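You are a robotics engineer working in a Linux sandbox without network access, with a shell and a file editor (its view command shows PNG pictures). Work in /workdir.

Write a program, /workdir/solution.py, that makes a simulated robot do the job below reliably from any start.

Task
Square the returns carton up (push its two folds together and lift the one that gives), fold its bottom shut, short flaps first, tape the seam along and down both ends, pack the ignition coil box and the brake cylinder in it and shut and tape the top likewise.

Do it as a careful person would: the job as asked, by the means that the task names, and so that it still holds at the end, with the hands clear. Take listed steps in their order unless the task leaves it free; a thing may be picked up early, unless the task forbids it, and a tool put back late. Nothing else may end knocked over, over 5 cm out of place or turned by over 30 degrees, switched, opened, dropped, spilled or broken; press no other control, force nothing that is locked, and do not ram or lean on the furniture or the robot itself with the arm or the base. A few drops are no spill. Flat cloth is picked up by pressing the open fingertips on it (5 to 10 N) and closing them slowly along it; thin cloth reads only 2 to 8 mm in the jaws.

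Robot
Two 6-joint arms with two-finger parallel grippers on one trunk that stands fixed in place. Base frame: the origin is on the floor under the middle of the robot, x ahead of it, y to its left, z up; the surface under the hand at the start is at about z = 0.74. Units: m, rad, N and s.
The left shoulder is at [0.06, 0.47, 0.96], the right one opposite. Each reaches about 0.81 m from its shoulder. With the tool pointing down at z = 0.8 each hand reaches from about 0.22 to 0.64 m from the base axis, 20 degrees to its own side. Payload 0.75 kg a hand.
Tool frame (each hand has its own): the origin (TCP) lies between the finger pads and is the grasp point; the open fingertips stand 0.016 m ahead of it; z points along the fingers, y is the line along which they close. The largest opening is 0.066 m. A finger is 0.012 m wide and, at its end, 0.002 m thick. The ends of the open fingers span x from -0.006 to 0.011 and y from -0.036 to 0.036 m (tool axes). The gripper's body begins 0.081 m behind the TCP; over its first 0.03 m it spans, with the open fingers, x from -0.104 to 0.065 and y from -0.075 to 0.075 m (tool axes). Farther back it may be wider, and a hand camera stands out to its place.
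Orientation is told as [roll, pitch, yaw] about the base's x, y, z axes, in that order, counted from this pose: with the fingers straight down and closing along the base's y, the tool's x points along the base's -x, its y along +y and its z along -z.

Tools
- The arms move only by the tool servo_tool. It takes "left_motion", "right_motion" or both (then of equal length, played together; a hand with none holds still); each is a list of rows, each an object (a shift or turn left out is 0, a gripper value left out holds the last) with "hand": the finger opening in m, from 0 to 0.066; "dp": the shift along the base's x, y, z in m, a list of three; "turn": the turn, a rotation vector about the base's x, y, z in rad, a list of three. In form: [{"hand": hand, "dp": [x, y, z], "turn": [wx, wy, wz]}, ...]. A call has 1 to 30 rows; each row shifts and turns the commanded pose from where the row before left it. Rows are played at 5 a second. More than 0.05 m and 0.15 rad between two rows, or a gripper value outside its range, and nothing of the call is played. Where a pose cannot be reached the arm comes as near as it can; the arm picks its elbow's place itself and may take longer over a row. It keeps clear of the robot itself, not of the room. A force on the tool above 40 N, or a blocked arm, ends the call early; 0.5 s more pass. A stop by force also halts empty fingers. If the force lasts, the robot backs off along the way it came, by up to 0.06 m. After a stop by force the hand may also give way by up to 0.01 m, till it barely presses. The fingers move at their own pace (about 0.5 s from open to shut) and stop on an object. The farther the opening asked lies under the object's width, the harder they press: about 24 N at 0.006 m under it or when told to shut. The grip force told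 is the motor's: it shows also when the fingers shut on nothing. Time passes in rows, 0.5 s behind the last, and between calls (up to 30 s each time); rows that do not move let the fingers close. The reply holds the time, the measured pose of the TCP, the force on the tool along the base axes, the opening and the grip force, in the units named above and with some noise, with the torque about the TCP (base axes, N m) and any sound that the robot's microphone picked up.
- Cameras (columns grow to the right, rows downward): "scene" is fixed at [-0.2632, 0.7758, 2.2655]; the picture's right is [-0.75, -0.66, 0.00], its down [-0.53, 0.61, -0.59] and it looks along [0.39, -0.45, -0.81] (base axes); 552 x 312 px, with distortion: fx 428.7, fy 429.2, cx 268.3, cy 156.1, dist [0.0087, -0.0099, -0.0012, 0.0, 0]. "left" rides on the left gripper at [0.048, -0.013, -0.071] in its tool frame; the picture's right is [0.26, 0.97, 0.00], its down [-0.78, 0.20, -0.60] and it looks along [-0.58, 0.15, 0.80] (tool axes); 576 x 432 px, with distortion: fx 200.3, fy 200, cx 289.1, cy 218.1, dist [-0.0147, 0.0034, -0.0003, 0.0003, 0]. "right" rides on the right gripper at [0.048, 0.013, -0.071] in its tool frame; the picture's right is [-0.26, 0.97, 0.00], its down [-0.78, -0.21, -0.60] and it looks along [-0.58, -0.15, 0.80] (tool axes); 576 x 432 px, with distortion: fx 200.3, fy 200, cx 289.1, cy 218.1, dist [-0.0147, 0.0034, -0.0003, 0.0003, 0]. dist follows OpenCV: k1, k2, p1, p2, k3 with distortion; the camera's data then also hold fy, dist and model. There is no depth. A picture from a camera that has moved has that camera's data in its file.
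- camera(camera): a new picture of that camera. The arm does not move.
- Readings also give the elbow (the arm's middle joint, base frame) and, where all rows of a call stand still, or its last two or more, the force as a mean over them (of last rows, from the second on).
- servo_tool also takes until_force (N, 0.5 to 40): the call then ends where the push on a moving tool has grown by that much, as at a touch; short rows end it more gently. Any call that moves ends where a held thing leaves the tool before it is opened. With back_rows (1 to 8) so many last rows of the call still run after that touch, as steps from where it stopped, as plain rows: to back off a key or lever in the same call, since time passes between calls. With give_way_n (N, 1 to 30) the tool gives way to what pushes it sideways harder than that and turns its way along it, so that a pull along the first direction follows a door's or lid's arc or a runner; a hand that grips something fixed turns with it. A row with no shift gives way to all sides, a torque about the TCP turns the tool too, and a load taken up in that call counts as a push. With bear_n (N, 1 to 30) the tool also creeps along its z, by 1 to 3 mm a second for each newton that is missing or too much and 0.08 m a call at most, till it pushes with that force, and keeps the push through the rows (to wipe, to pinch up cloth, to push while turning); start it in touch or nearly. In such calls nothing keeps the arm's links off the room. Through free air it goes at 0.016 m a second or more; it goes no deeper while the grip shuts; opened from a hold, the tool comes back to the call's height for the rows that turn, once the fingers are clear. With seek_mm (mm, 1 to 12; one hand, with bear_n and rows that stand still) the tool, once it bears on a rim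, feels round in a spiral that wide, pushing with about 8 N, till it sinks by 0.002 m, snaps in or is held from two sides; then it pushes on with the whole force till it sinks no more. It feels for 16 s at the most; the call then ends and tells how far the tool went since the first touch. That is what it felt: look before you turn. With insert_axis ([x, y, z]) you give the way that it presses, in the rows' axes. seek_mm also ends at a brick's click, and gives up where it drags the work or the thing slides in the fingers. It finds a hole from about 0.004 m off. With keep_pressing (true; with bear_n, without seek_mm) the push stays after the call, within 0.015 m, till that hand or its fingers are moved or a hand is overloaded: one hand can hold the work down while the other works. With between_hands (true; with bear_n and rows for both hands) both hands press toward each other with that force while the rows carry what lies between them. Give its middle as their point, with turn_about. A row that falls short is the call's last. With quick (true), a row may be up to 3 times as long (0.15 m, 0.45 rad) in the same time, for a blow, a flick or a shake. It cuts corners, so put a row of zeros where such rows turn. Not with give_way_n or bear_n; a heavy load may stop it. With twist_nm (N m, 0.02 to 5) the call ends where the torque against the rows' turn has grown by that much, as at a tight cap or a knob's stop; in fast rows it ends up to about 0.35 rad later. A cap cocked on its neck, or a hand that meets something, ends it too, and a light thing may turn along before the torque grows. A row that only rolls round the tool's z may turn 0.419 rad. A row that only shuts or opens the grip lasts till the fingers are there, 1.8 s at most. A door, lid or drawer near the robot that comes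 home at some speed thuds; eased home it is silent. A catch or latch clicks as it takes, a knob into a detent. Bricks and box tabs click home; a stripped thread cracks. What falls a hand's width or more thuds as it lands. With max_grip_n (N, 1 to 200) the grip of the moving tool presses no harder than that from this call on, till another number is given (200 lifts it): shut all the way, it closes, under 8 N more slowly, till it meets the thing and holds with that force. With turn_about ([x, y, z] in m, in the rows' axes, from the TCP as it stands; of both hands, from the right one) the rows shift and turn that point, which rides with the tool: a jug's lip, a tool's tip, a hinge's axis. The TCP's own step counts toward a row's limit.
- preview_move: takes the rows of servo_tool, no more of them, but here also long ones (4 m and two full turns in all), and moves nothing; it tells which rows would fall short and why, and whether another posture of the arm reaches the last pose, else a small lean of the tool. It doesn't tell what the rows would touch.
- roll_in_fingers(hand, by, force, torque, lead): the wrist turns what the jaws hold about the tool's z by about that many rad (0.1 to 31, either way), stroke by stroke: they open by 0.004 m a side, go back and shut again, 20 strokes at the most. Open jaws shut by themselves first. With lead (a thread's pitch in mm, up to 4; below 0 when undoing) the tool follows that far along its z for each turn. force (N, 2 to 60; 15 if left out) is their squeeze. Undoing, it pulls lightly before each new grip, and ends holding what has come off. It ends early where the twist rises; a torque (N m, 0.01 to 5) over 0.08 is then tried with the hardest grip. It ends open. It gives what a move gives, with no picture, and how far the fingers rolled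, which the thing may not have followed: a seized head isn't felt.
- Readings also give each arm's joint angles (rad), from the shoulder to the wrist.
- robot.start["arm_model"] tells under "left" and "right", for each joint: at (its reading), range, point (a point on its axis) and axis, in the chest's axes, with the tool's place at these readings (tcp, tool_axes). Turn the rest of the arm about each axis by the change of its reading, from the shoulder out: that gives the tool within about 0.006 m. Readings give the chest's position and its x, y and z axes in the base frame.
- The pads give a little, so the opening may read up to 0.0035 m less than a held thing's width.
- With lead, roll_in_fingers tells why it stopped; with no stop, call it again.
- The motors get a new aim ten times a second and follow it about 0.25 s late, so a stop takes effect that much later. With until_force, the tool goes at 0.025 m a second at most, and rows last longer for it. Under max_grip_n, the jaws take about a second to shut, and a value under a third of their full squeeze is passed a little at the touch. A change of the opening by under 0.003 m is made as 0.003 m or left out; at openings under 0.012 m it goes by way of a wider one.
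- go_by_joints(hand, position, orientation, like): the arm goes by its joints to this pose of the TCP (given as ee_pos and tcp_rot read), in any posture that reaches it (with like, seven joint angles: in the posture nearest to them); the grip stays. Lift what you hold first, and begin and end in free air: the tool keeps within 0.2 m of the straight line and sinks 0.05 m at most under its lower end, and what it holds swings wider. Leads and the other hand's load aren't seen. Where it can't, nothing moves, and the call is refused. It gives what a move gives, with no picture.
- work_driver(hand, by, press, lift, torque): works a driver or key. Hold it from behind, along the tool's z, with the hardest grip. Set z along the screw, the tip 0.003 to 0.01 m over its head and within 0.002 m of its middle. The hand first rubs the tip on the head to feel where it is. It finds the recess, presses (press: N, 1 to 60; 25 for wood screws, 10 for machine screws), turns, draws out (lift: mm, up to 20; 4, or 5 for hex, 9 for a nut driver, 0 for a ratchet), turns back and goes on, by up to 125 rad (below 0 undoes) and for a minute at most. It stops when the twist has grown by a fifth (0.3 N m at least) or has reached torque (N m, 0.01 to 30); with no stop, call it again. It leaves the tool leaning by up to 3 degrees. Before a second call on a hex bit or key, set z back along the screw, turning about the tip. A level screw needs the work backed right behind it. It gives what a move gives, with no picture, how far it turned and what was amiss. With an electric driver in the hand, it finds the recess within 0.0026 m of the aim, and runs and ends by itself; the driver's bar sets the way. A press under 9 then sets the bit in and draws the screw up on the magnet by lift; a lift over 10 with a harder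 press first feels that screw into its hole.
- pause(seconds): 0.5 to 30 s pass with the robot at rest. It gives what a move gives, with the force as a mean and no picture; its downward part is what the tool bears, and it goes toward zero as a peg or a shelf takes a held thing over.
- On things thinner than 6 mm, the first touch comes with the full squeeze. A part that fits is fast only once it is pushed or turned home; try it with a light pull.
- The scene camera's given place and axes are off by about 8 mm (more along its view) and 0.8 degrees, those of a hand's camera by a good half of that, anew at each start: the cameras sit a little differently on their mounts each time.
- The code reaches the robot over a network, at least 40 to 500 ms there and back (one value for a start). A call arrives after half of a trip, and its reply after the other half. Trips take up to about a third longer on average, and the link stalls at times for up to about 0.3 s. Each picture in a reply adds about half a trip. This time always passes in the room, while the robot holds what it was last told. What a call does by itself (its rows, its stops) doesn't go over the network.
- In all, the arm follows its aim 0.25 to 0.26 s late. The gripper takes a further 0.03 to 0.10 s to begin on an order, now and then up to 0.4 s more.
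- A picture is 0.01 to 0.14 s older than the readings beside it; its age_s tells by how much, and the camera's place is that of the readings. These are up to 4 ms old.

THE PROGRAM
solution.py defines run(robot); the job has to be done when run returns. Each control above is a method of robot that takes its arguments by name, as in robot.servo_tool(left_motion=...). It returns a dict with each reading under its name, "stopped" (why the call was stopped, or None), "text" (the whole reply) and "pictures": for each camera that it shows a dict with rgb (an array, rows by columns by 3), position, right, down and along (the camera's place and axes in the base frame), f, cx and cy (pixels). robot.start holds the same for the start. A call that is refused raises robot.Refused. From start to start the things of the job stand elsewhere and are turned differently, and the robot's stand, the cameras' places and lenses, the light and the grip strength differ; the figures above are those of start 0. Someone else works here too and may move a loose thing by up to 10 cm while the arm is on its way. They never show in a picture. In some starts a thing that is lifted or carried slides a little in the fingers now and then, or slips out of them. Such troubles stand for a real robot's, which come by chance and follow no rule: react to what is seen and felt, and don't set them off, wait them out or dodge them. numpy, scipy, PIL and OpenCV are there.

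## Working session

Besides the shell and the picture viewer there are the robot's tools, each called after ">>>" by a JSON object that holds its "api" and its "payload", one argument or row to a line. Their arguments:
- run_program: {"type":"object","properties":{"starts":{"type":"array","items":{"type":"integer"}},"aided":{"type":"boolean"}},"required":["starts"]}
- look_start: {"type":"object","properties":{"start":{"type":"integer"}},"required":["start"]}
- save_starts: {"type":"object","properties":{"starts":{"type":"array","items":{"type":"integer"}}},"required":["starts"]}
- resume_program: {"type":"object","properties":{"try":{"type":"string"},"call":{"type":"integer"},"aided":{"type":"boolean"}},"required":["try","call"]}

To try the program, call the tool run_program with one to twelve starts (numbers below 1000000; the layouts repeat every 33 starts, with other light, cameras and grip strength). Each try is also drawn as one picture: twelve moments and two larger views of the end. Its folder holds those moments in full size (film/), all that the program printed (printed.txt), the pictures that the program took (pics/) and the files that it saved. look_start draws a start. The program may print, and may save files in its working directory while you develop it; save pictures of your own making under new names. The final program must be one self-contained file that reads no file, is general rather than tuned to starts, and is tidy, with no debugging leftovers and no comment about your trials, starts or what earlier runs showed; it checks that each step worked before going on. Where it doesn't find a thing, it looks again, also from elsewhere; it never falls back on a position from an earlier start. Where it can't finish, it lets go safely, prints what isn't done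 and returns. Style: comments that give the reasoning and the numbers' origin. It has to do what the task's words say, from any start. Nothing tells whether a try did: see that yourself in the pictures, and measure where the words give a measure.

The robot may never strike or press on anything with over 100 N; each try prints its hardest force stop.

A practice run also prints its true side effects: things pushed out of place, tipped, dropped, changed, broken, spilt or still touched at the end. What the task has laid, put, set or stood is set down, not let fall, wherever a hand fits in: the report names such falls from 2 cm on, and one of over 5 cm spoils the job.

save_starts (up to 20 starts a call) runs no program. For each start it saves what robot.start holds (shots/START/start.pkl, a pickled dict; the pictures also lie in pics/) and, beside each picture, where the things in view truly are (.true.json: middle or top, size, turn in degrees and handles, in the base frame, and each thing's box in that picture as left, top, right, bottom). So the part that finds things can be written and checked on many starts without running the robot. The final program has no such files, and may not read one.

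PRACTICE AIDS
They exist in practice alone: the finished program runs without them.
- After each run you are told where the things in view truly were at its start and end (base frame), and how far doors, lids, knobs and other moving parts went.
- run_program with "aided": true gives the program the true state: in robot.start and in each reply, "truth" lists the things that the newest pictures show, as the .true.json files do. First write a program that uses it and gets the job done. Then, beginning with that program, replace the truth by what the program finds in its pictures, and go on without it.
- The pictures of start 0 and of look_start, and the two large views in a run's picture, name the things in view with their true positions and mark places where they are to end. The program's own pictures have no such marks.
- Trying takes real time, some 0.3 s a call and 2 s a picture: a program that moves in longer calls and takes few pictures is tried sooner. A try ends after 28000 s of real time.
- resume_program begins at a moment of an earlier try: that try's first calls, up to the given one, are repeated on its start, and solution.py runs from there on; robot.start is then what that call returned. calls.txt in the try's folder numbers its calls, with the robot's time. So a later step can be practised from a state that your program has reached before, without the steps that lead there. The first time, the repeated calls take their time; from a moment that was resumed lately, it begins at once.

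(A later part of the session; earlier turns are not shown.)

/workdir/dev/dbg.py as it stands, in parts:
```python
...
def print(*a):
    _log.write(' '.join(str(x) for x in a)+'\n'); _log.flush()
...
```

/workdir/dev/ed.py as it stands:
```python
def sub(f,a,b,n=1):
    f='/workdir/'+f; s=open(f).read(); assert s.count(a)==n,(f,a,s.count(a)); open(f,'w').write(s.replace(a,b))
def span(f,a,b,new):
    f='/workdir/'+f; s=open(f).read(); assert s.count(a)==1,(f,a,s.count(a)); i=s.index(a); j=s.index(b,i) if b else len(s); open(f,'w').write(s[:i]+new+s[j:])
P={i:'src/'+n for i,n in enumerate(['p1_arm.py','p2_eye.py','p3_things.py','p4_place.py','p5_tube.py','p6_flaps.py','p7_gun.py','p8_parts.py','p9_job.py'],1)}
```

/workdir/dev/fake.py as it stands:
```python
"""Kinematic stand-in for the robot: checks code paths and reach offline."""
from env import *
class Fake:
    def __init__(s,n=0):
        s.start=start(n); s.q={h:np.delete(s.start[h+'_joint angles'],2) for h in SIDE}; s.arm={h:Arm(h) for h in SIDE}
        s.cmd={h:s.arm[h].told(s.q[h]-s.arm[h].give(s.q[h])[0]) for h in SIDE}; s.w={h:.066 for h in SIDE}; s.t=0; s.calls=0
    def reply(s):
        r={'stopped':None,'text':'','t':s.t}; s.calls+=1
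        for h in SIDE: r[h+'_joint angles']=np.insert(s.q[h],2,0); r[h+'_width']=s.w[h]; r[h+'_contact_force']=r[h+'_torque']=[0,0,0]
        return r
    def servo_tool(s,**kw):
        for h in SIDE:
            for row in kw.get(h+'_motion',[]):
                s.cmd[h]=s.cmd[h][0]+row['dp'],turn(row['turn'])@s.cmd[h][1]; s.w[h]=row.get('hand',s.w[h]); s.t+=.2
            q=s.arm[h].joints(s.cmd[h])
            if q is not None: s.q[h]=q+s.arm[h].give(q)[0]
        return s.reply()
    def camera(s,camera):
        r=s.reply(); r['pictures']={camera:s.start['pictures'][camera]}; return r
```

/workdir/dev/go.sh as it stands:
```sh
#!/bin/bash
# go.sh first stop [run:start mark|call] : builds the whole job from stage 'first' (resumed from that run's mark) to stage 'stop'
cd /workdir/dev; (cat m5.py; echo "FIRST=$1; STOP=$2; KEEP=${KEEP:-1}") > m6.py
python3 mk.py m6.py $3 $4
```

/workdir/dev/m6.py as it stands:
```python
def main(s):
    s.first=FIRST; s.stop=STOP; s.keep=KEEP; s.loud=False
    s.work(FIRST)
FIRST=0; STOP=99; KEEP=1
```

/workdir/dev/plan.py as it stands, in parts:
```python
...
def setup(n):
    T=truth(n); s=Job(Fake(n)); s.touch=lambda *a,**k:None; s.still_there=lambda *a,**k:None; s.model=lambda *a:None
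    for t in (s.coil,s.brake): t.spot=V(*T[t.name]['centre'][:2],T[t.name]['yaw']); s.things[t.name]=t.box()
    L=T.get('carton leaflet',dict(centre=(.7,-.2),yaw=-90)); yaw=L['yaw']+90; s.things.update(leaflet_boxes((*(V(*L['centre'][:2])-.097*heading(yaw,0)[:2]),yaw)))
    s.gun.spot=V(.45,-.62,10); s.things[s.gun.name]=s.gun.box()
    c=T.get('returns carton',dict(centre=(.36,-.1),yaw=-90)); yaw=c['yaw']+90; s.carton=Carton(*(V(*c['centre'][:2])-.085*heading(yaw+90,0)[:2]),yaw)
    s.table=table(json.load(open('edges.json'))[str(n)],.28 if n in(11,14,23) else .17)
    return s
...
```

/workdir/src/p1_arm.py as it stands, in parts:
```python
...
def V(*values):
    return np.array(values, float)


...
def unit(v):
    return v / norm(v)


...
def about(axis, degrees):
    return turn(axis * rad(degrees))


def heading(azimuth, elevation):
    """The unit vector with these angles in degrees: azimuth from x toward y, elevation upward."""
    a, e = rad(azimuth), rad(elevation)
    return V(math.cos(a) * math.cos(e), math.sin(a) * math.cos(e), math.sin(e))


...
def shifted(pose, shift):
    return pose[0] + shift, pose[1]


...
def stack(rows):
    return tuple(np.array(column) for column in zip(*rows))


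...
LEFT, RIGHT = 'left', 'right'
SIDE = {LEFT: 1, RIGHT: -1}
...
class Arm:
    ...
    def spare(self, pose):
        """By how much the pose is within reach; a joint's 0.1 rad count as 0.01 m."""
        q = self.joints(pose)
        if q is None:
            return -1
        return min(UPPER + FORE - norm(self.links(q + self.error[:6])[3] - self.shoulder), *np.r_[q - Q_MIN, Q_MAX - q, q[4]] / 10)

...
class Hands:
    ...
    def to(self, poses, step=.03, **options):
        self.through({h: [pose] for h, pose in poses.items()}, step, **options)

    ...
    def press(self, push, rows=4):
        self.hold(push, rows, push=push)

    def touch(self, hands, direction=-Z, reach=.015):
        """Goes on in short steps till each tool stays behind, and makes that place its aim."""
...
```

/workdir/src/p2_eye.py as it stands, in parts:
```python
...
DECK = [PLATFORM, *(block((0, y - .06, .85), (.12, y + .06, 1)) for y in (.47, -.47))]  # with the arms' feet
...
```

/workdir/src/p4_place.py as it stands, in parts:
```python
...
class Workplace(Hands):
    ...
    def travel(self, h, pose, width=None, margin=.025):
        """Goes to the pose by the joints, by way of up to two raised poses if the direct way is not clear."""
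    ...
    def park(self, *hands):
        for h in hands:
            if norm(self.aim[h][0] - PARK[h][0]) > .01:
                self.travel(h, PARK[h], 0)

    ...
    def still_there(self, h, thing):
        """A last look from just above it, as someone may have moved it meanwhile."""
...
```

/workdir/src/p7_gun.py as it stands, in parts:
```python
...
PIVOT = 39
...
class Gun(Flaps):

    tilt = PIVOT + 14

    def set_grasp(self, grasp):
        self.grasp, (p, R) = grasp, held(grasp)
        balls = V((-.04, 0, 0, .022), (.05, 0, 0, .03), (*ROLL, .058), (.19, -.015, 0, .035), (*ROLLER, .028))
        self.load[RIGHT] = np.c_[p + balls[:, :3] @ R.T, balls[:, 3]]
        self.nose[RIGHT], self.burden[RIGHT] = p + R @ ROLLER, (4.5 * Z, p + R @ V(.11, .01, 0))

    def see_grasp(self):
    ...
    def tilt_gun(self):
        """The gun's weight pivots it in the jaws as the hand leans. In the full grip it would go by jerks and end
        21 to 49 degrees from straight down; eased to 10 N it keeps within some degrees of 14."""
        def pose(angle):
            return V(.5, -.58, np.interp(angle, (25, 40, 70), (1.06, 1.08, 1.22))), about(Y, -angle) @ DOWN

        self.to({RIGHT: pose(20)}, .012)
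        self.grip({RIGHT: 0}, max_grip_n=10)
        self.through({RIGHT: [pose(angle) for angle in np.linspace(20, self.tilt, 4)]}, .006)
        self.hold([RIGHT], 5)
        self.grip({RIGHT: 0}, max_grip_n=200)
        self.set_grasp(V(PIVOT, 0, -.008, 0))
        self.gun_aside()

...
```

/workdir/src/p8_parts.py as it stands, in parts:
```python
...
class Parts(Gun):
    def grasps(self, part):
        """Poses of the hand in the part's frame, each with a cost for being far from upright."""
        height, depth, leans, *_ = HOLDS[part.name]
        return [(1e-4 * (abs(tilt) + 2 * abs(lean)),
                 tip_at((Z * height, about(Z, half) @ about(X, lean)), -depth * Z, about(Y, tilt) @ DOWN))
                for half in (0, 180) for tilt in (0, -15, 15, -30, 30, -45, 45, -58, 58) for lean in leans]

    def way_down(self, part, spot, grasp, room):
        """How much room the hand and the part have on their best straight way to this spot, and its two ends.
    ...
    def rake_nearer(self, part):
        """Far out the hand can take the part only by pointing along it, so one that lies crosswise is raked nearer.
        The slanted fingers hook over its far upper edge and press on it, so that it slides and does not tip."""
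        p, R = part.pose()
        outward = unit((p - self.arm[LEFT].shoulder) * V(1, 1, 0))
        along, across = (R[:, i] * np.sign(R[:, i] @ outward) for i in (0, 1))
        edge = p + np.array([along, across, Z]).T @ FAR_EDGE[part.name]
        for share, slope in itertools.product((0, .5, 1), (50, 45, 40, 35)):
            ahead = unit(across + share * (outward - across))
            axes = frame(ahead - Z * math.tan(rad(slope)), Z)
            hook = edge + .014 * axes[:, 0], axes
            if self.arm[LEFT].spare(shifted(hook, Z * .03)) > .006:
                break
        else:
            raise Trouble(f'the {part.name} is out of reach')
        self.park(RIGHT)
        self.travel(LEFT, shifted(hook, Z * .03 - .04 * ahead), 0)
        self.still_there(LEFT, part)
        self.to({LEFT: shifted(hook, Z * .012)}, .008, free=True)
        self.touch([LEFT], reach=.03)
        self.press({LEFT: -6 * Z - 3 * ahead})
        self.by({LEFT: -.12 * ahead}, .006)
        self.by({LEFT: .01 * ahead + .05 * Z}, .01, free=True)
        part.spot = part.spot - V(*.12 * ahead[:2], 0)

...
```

```bash
cd /workdir; for s in 3 27 5; do echo == $s; awk '/^- near/,0' runs/095_start$s/loud.txt | grep -E 'rake|TROUBLE|gave|find ign|plan|see_grasp \[|  gun|tilt_gun|take_gun R|Error|return_gun #' | grep -v -E 'retreat|gun_aside' | cut -c1-150 | head -36; done
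```

```text
== 3
  find ignition coil box [ 0.7084  0.1952 49.6988] 0.68
  plan ignition coil box [ 0.7084  0.1952 49.6988] None
#70 rake_nearer>travel L(702,200,834) e1,4,-2 F1,-1,2 w0 i(704,193,767)y-130 b(317,132,763)y-172
#72 move_aside>rake_nearer L(731,168,818) e0,-1,0 F-15,5,3 w0 i(704,193,767)y-130 b(317,132,763)y-172
#73 rake_nearer>touch L(731,166,819) e0,-3,3 F-4,1,3 w0 i(704,193,767)y-130 b(317,132,763)y-172
#74 rake_nearer>touch L(731,166,815) e0,-3,3 F-7,1,3 w0 i(704,193,767)y-130 b(317,132,763)y-172
#75 rake_nearer>touch L(730,166,810) e-1,-3,0 F-5,1,2 w0 i(704,193,767)y-130 b(317,132,763)y-172
#76 rake_nearer>touch L(730,166,809) e-1,-3,1 F-10,2,4 w0 i(704,193,767)y-130 b(317,132,763)y-172
#77 rake_nearer>touch L(731,166,807) e-1,-3,2 F-8,3,3 w0 i(704,193,767)y-130 b(317,132,763)y-172
#78 rake_nearer>touch L(730,166,805) e-1,-4,2 F-9,3,3 w0 i(704,193,767)y-130 b(317,132,763)y-172
#79 rake_nearer>touch L(730,166,801) e-1,-3,1 F-10,3,4 w0 i(704,193,767)y-130 b(317,132,763)y-172
#79 rake_nearer>touch L(730,166,801) e-1,-3,1 F-10,3,4 w0 i(704,193,767)y-130 b(317,132,763)y-172
!! TROUBLE near the left hand cannot reach [0.73 0.17 0.8 ]
  find ignition coil box [ 0.7083  0.1953 50.0161] 0.68
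  plan ignition coil box [ 0.7083  0.1953 50.0161] None
#89 rake_nearer>travel L(703,201,836) e2,6,1 F3,1,3 w0 i(704,193,767)y-130 b(317,132,763)y-172
#91 move_aside>rake_nearer L(730,169,817) e-1,0,0 F-15,4,3 w0 i(704,193,767)y-130 b(317,132,763)y-172
#92 rake_nearer>touch L(731,169,815) e0,-1,-1 F-13,4,2 w0 i(704,193,767)y-130 b(317,132,763)y-172
#93 rake_nearer>touch L(732,168,813) e1,-1,0 F-11,3,4 w0 i(704,193,767)y-130 b(317,132,763)y-172
#94 rake_nearer>touch L(732,168,811) e1,-1,0 F-11,4,3 w0 i(704,193,767)y-130 b(317,132,763)y-172
#95 rake_nearer>touch L(731,169,806) e0,-1,-1 F-13,4,4 w0 i(704,193,767)y-130 b(317,132,763)y-172
#96 rake_nearer>touch L(732,168,805) e0,-1,0 F-13,3,3 w0 i(704,193,767)y-130 b(317,132,763)y-172
#97 rake_nearer>touch L(731,168,802) e0,-1,-1 F-12,4,4 w0 i(704,193,767)y-130 b(317,132,763)y-172
#98 rake_nearer>touch L(731,168,800) e0,-1,-1 F-14,4,3 w0 i(704,193,767)y-130 b(317,132,763)y-172
#98 rake_nearer>touch L(731,168,800) e0,-1,-1 F-14,4,3 w0 i(704,193,767)y-130 b(317,132,763)y-172
!! TROUBLE near the left hand cannot reach [0.73 0.17 0.8 ]
  find ignition coil box [ 0.7084  0.1954 49.6542] 0.68
  plan ignition coil box [ 0.7084  0.1954 49.6542] None
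#108 rake_nearer>travel L(702,200,835) e2,4,0 F2,0,3 w0 i(704,193,767)y-130 b(317,132,763)y-172
#110 move_aside>rake_nearer L(729,168,816) e-2,-2,-2 F-14,4,3 w0 i(704,193,767)y-130 b(317,132,763)y-172
#111 rake_nearer>touch L(730,168,816) e-1,-2,1 F-14,4,3 w0 i(704,193,767)y-130 b(317,132,763)y-172
#112 rake_nearer>touch L(731,168,813) e-1,-2,0 F-12,4,4 w0 i(704,193,767)y-130 b(317,132,763)y-172
#113 rake_nearer>touch L(731,168,811) e0,-2,1 F-10,3,3 w0 i(704,193,767)y-130 b(317,132,763)y-172
#114 rake_nearer>touch L(731,168,808) e0,-2,1 F-9,3,4 w0 i(704,193,767)y-130 b(317,132,763)y-172
#115 rake_nearer>touch L(731,168,807) e0,-2,1 F-10,4,4 w0 i(704,193,767)y-130 b(317,132,763)y-172
#116 rake_nearer>touch L(731,168,804) e0,-2,1 F-11,3,4 w0 i(704,193,767)y-130 b(317,132,763)y-172
== 27
  find ignition coil box [  0.7192   0.2764 -97.4478] 0.64
  plan ignition coil box [  0.7192   0.2764 -97.4478] None
#74 rake_nearer>travel L(717,283,834) e1,1,0 F2,-1,3 w0 i(716,269,767)y83 b(582,183,763)y79
#76 move_aside>rake_nearer L(755,278,815) e0,1,-1 F-16,6,2 w0 i(716,269,767)y83 b(582,183,763)y79
#77 rake_nearer>touch L(756,279,812) e1,2,-1 F-17,6,2 w0 i(716,269,767)y83 b(582,183,763)y79
#78 rake_nearer>touch L(757,278,813) e2,2,2 F2,-1,2 w0 i(716,269,767)y83 b(582,183,763)y79
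#79 move_aside>rake_nearer L(752,281,799) e-3,4,-14 F0,0,4 w0 i(716,269,767)y83 b(582,183,763)y79
#80 move_aside>rake_nearer L(634,297,806) e-2,5,-8 F10,-3,-2 w0 i(613,279,767)y97 b(581,183,763)y82
#81 move_aside>rake_nearer L(646,292,863) e0,1,0 F0,0,-5 w0 i(613,279,767)y97 b(581,183,763)y82
  find ignition coil box [  0.6122   0.2813 -83.1091] 0.64
#92 main>take_gun R(406,-597,822) e-2,2,0 F0,0,3 w50 r(318,-296,745) W2 b:r0,b0 t:r0,b0
#94 main>take_gun R(407,-598,781) e-1,0,-1 F1,-1,3 w50 r(318,-296,745) W2 b:r0,b0 t:r0,b0
#95 main>take_gun R(408,-598,777) e0,0,0 F2,0,2 w50 r(318,-296,745) W2 b:r0,b0 t:r0,b0
#96 main>take_gun R(407,-598,776) e0,0,-1 F2,-1,3 w22 r(318,-296,745) W2 b:r0,b0 t:r0,b0
#97 main>take_gun R(405,-599,892) e-3,-1,-5 F2,0,-8 w22 p-44.5 s0.1 tip 14,2,-4 w21.8 roller 213,-496,-159 th120
#98 main>tilt_gun R(499,-582,1061) e-1,-2,1 F-8,2,-8 w22 p-15.1 s0.1 tip 10,2,0 w21.8 roller 269,-438,-62 th94
#99 main>tilt_gun R(500,-581,1061) e0,-1,1 F-6,2,-7 w22 p32.8 s0.4 tip 3,3,-1 w21.9 roller 93,-417,-106 th88
#100 main>tilt_gun R(500,-583,1140) e0,-3,-1 F7,-2,-2 w22 p46.2 s-0.5 tip 2,3,-1 w21.9 roller 176,-432,-26 th91
#101 main>tilt_gun R(500,-583,1140) e0,-3,-1 F6,-3,-3 w22 p46.2 s-0.5 tip 2,3,0 w21.9 roller 175,-432,-26 th91
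#102 main>tilt_gun R(500,-583,1140) e0,-3,0 F8,-2,-2 w22 p45.7 s0.0 tip 1,3,0 w21.8 roller 177,-430,-26 th91
  see_grasp [ 45.4  -5.4 -14.3  -0.2] 0.64
   gun   p45.6 s0.1 tip 5,4,-2 w21.8 roller -21,-79,116 th73
#109 main>tilt_gun R(500,-578,1061) e0,2,1 F-7,2,-7 w22 p46.0 s-0.5 tip 0,3,-1 w21.8 roller 41,-411,-90 th87
#110 main>tilt_gun R(500,-578,1061) e0,2,1 F-7,2,-6 w22 p24.3 s-0.4 tip 1,3,0 w21.9 roller 124,-419,-111 th90
#111 main>tilt_gun R(501,-580,1140) e1,0,-1 F8,-2,-1 w22 p44.2 s0.1 tip -1,3,0 w21.9 roller 183,-426,-29 th90
#112 main>tilt_gun R(501,-580,1139) e1,0,-2 F8,-3,-2 w22 p45.3 s0.2 tip 0,3,0 w21.9 roller 178,-425,-29 th90
#113 main>tilt_gun R(501,-580,1139) e1,0,-2 F8,-2,-2 w22 p45.3 s-0.3 tip 0,3,0 w21.8 roller 178,-427,-29 th91
  see_grasp [ 45.5  -6.2 -14.4   0. ] 0.67
   gun   p44.8 s-0.2 tip 2,3,-2 w21.8 roller -21,-79,114 th73
#120 main>tilt_gun R(500,-578,1060) e0,2,0 F-8,2,-8 w22 p46.1 s-0.2 tip -5,3,-2 w21.8 roller 38,-410,-95 th87
#121 main>tilt_gun R(500,-579,1060) e0,1,0 F-8,2,-7 w22 p22.9 s-0.0 tip -4,2,0 w21.9 roller 128,-420,-118 th90
#122 main>tilt_gun R(500,-578,1138) e0,2,-3 F7,-3,-2 w22 p44.8 s0.3 tip -6,4,0 w21.9 roller 179,-424,-36 th90
#123 main>tilt_gun R(501,-578,1139) e1,2,-2 F8,-2,-3 w22 p45.7 s-0.3 tip -6,4,1 w21.9 roller 176,-426,-35 th91
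#124 main>tilt_gun R(500,-580,1138) e0,0,-2 F8,-3,-1 w22 p45.8 s-0.3 tip -6,3,0 w21.8 roller 176,-427,-35 th91
  see_grasp [ 45.2 -13.1 -13.   -0.3] 0.64
   gun   p45.5 s-0.0 tip -3,4,-2 w21.8 roller -22,-77,108 th73
== 5
  find ignition coil box [  0.552    0.1529 -76.191 ] 0.75
#76 main>take_gun R(555,-764,823) e-1,-1,1 F2,-2,2 w50 b: t:
#78 main>take_gun R(556,-762,782) e0,0,0 F0,-1,3 w50 b: t:
#79 main>take_gun R(557,-761,776) e1,2,-1 F1,-1,2 w50 b: t:
#80 main>take_gun R(557,-760,775) e1,2,-2 F-4,4,5 w22 b: t:
#81 main>take_gun R(552,-763,887) e-4,0,-10 F2,-2,-9 w22 p-36.5 s0.1 tip 9,2,-6 w21.7 roller 369,-637,-159 th104
#82 main>tilt_gun R(501,-580,1057) e1,0,-3 F2,0,-8 w22 p-22.1 s0.3 tip 9,4,-8 w21.7 roller 299,-438,-45 th95
#83 main>tilt_gun R(501,-581,1060) e1,-1,0 F3,-1,-7 w22 p33.1 s-0.1 tip 4,2,-10 w21.9 roller 101,-421,-106 th89
#84 main>tilt_gun R(501,-580,1138) e1,0,-3 F6,-2,-3 w22 p44.6 s0.0 tip 1,4,-9 w21.9 roller 190,-429,-27 th91
#85 main>tilt_gun R(501,-580,1139) e1,0,-2 F6,-1,-5 w22 p44.7 s-0.0 tip 2,4,-9 w21.9 roller 190,-430,-26 th91
#86 main>tilt_gun R(501,-581,1140) e1,-1,-1 F8,-3,-2 w22 p44.6 s0.5 tip 1,4,-9 w21.7 roller 192,-431,-24 th91
  see_grasp [40.  -8.6 -9.4  0.8] 0.56
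   gun   p43.7 s0.4 tip 7,5,-11 w21.7 roller -5,-79,116 th72
#93 main>tilt_gun R(500,-578,1060) e0,2,0 F-8,2,-8 w22 p44.6 s-0.2 tip 5,3,-10 w21.7 roller 56,-412,-93 th87
#94 main>tilt_gun R(500,-578,1060) e0,2,0 F-6,3,-7 w22 p35.6 s0.3 tip 4,4,-9 w21.9 roller 90,-414,-104 th88
#95 main>tilt_gun R(501,-579,1138) e1,1,-3 F9,-2,-1 w22 p42.4 s0.3 tip 1,3,-9 w21.9 roller 201,-426,-25 th91
#96 main>tilt_gun R(501,-579,1138) e1,1,-3 F7,-3,-2 w22 p43.0 s0.3 tip 1,3,-9 w21.9 roller 198,-426,-26 th90
#97 main>tilt_gun R(501,-579,1139) e1,1,-1 F7,-3,-1 w22 p43.2 s0.4 tip 1,3,-9 w21.7 roller 197,-426,-25 th90
  see_grasp [ 40.8  -7.3 -12.    0.8] 0.58
   gun   p43.0 s0.5 tip 6,5,-11 w21.7 roller -3,-77,114 th72
#104 main>tilt_gun R(501,-579,1060) e1,1,0 F-8,0,-8 w22 p43.0 s-0.0 tip 3,3,-10 w21.7 roller 62,-414,-97 th88
#105 main>tilt_gun R(501,-579,1060) e1,1,0 F-8,2,-7 w22 p34.2 s0.7 tip 2,4,-9 w21.9 roller 94,-416,-107 th88
#106 main>tilt_gun R(501,-579,1135) e1,1,-6 F6,-2,-4 w22 p42.3 s0.2 tip 0,3,-9 w21.9 roller 198,-426,-30 th90
#107 main>tilt_gun R(501,-580,1136) e1,0,-5 F6,-1,-4 w22 p43.1 s0.3 tip 0,3,-9 w21.9 roller 195,-425,-29 th90
#108 main>tilt_gun R(501,-580,1139) e1,0,-2 F8,-5,-2 w22 p43.1 s-0.3 tip 0,4,-9 w21.7 roller 196,-433,-25 th92
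  see_grasp [38.6 -8.  -7.7  0.1] 0.56
   gun   p43.4 s0.6 tip 6,6,-12 w21.7 roller -5,-76,115 th72
- return_gun #114 t232
- return_gun #123 t265
```

```bash
cd /workdir/dev; cat > e2.py <<'E'
from ed import *
sub(P[7],"tilt = PIVOT + 14","tilt = PIVOT + 9")
sub(P[7],"eased to 10 N it keeps within some degrees of 14.","eased to 10 N it ends 7 to 10 degrees from it.")
sub(P[8],"""            hook = edge + .014 * axes[:, 0], axes
            if self.arm[LEFT].spare(shifted(hook, Z * .03)) > .006:
""","""            hook = edge + axes @ V(.008, 0, .003), axes
            if self.arm[LEFT].spare(hook) > .006:
""")
sub(P[8],"""        self.travel(LEFT, shifted(hook, Z * .03 - .04 * ahead), 0)
        self.still_there(LEFT, part)
        self.to({LEFT: shifted(hook, Z * .012)}, .008, free=True)
        self.touch([LEFT], reach=.03)
        self.press({LEFT: -6 * Z - 3 * ahead})
""","""        self.travel(LEFT, shifted(hook, Z * .04 - .04 * ahead), 0)
        self.still_there(LEFT, part)
        self.to({LEFT: shifted(hook, Z * .015)}, .008, free=True)
        self.to({LEFT: hook}, .003, push={LEFT: -6 * Z - 2 * ahead})
""")
E
python3 e2.py; cat > t45.py <<'E'
from plan import *
s=setup(0); s.still_there=lambda *a:None; s.park(*SIDE)
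for part in (s.coil,s.brake):
  for r in (.66,.70,.73,.76):
    o='%s r%.2f '%(part.name[0],r)
    for rel in (0,20,35,50,65,80,90):
        s.things={k:v for k,v in s.things.items() if k not in (s.coil.name,s.brake.name)}
        part.spot=V(*(V(.06,.47)+r*heading(-22,0)[:2]),-22+rel)
        room=stack([*DECK])
        can=any(s.way_down(part,part.spot,g,room)[0]>.002 for c,g in s.grasps(part))
        try: s.rake_nearer(part); k='R'
        except Trouble as t: k='-'
        o+=' %d:%s%s'%(rel,'G' if can else '-',k); s.park(LEFT)
    print(o)
E
python3 t45.py;  ./go.sh 0 99; python3 dry.py 400 | grep -E 'TROUBLE|Error|calls|Stopped'
```

```text
i r0.66  0:GR 20:GR 35:GR 50:GR 65:-R 80:-R 90:--
i r0.70  0:G- 20:G- 35:GR 50:-R 65:-R 80:-R 90:--
i r0.73  0:G- 20:G- 35:-- 50:-- 65:-- 80:-- 90:--
i r0.76  0:-- 20:-- 35:-- 50:-- 65:-- 80:-- 90:--
b r0.66  0:GR 20:GR 35:GR 50:GR 65:GR 80:GR 90:G-
b r0.70  0:G- 20:GR 35:GR 50:GR 65:-R 80:-R 90:--
b r0.73  0:G- 20:G- 35:G- 50:-- 65:-- 80:-- 90:--
b r0.76  0:-- 20:-- 35:-- 50:-- 65:-- 80:-- 90:--
 733 calls
```

```bash
cd /workdir/dev; cat > e3.py <<'E'
from ed import *
sub(P[8],"""        for share, slope in itertools.product((0, .5, 1), (50, 45, 40, 35)):
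            ahead = unit(across + share * (outward - across))
""","""        for askew, slope in itertools.product((0, 10, -10, 20, -20, 30, -30), (50, 45, 40, 35, 30)):
            ahead = about(Z, askew) @ across
""")
E
python3 e3.py; python3 t45.py;  ./go.sh 0 99; python3 dry.py 400 | grep -E 'TROUBLE|Error|calls|Stopped'
```

```text
i r0.66  0:G- 20:GR 35:GR 50:GR 65:-R 80:-R 90:-R
i r0.70  0:G- 20:G- 35:GR 50:-R 65:-R 80:-R 90:-R
i r0.73  0:G- 20:G- 35:-- 50:-- 65:-- 80:-- 90:--
i r0.76  0:-- 20:-- 35:-- 50:-- 65:-- 80:-- 90:--
b r0.66  0:G- 20:GR 35:GR 50:GR 65:GR 80:GR 90:G-
b r0.70  0:G- 20:G- 35:GR 50:GR 65:-R 80:-R 90:-R
b r0.73  0:G- 20:G- 35:G- 50:-- 65:-- 80:-- 90:--
b r0.76  0:-- 20:-- 35:-- 50:-- 65:-- 80:-- 90:--
 733 calls
```

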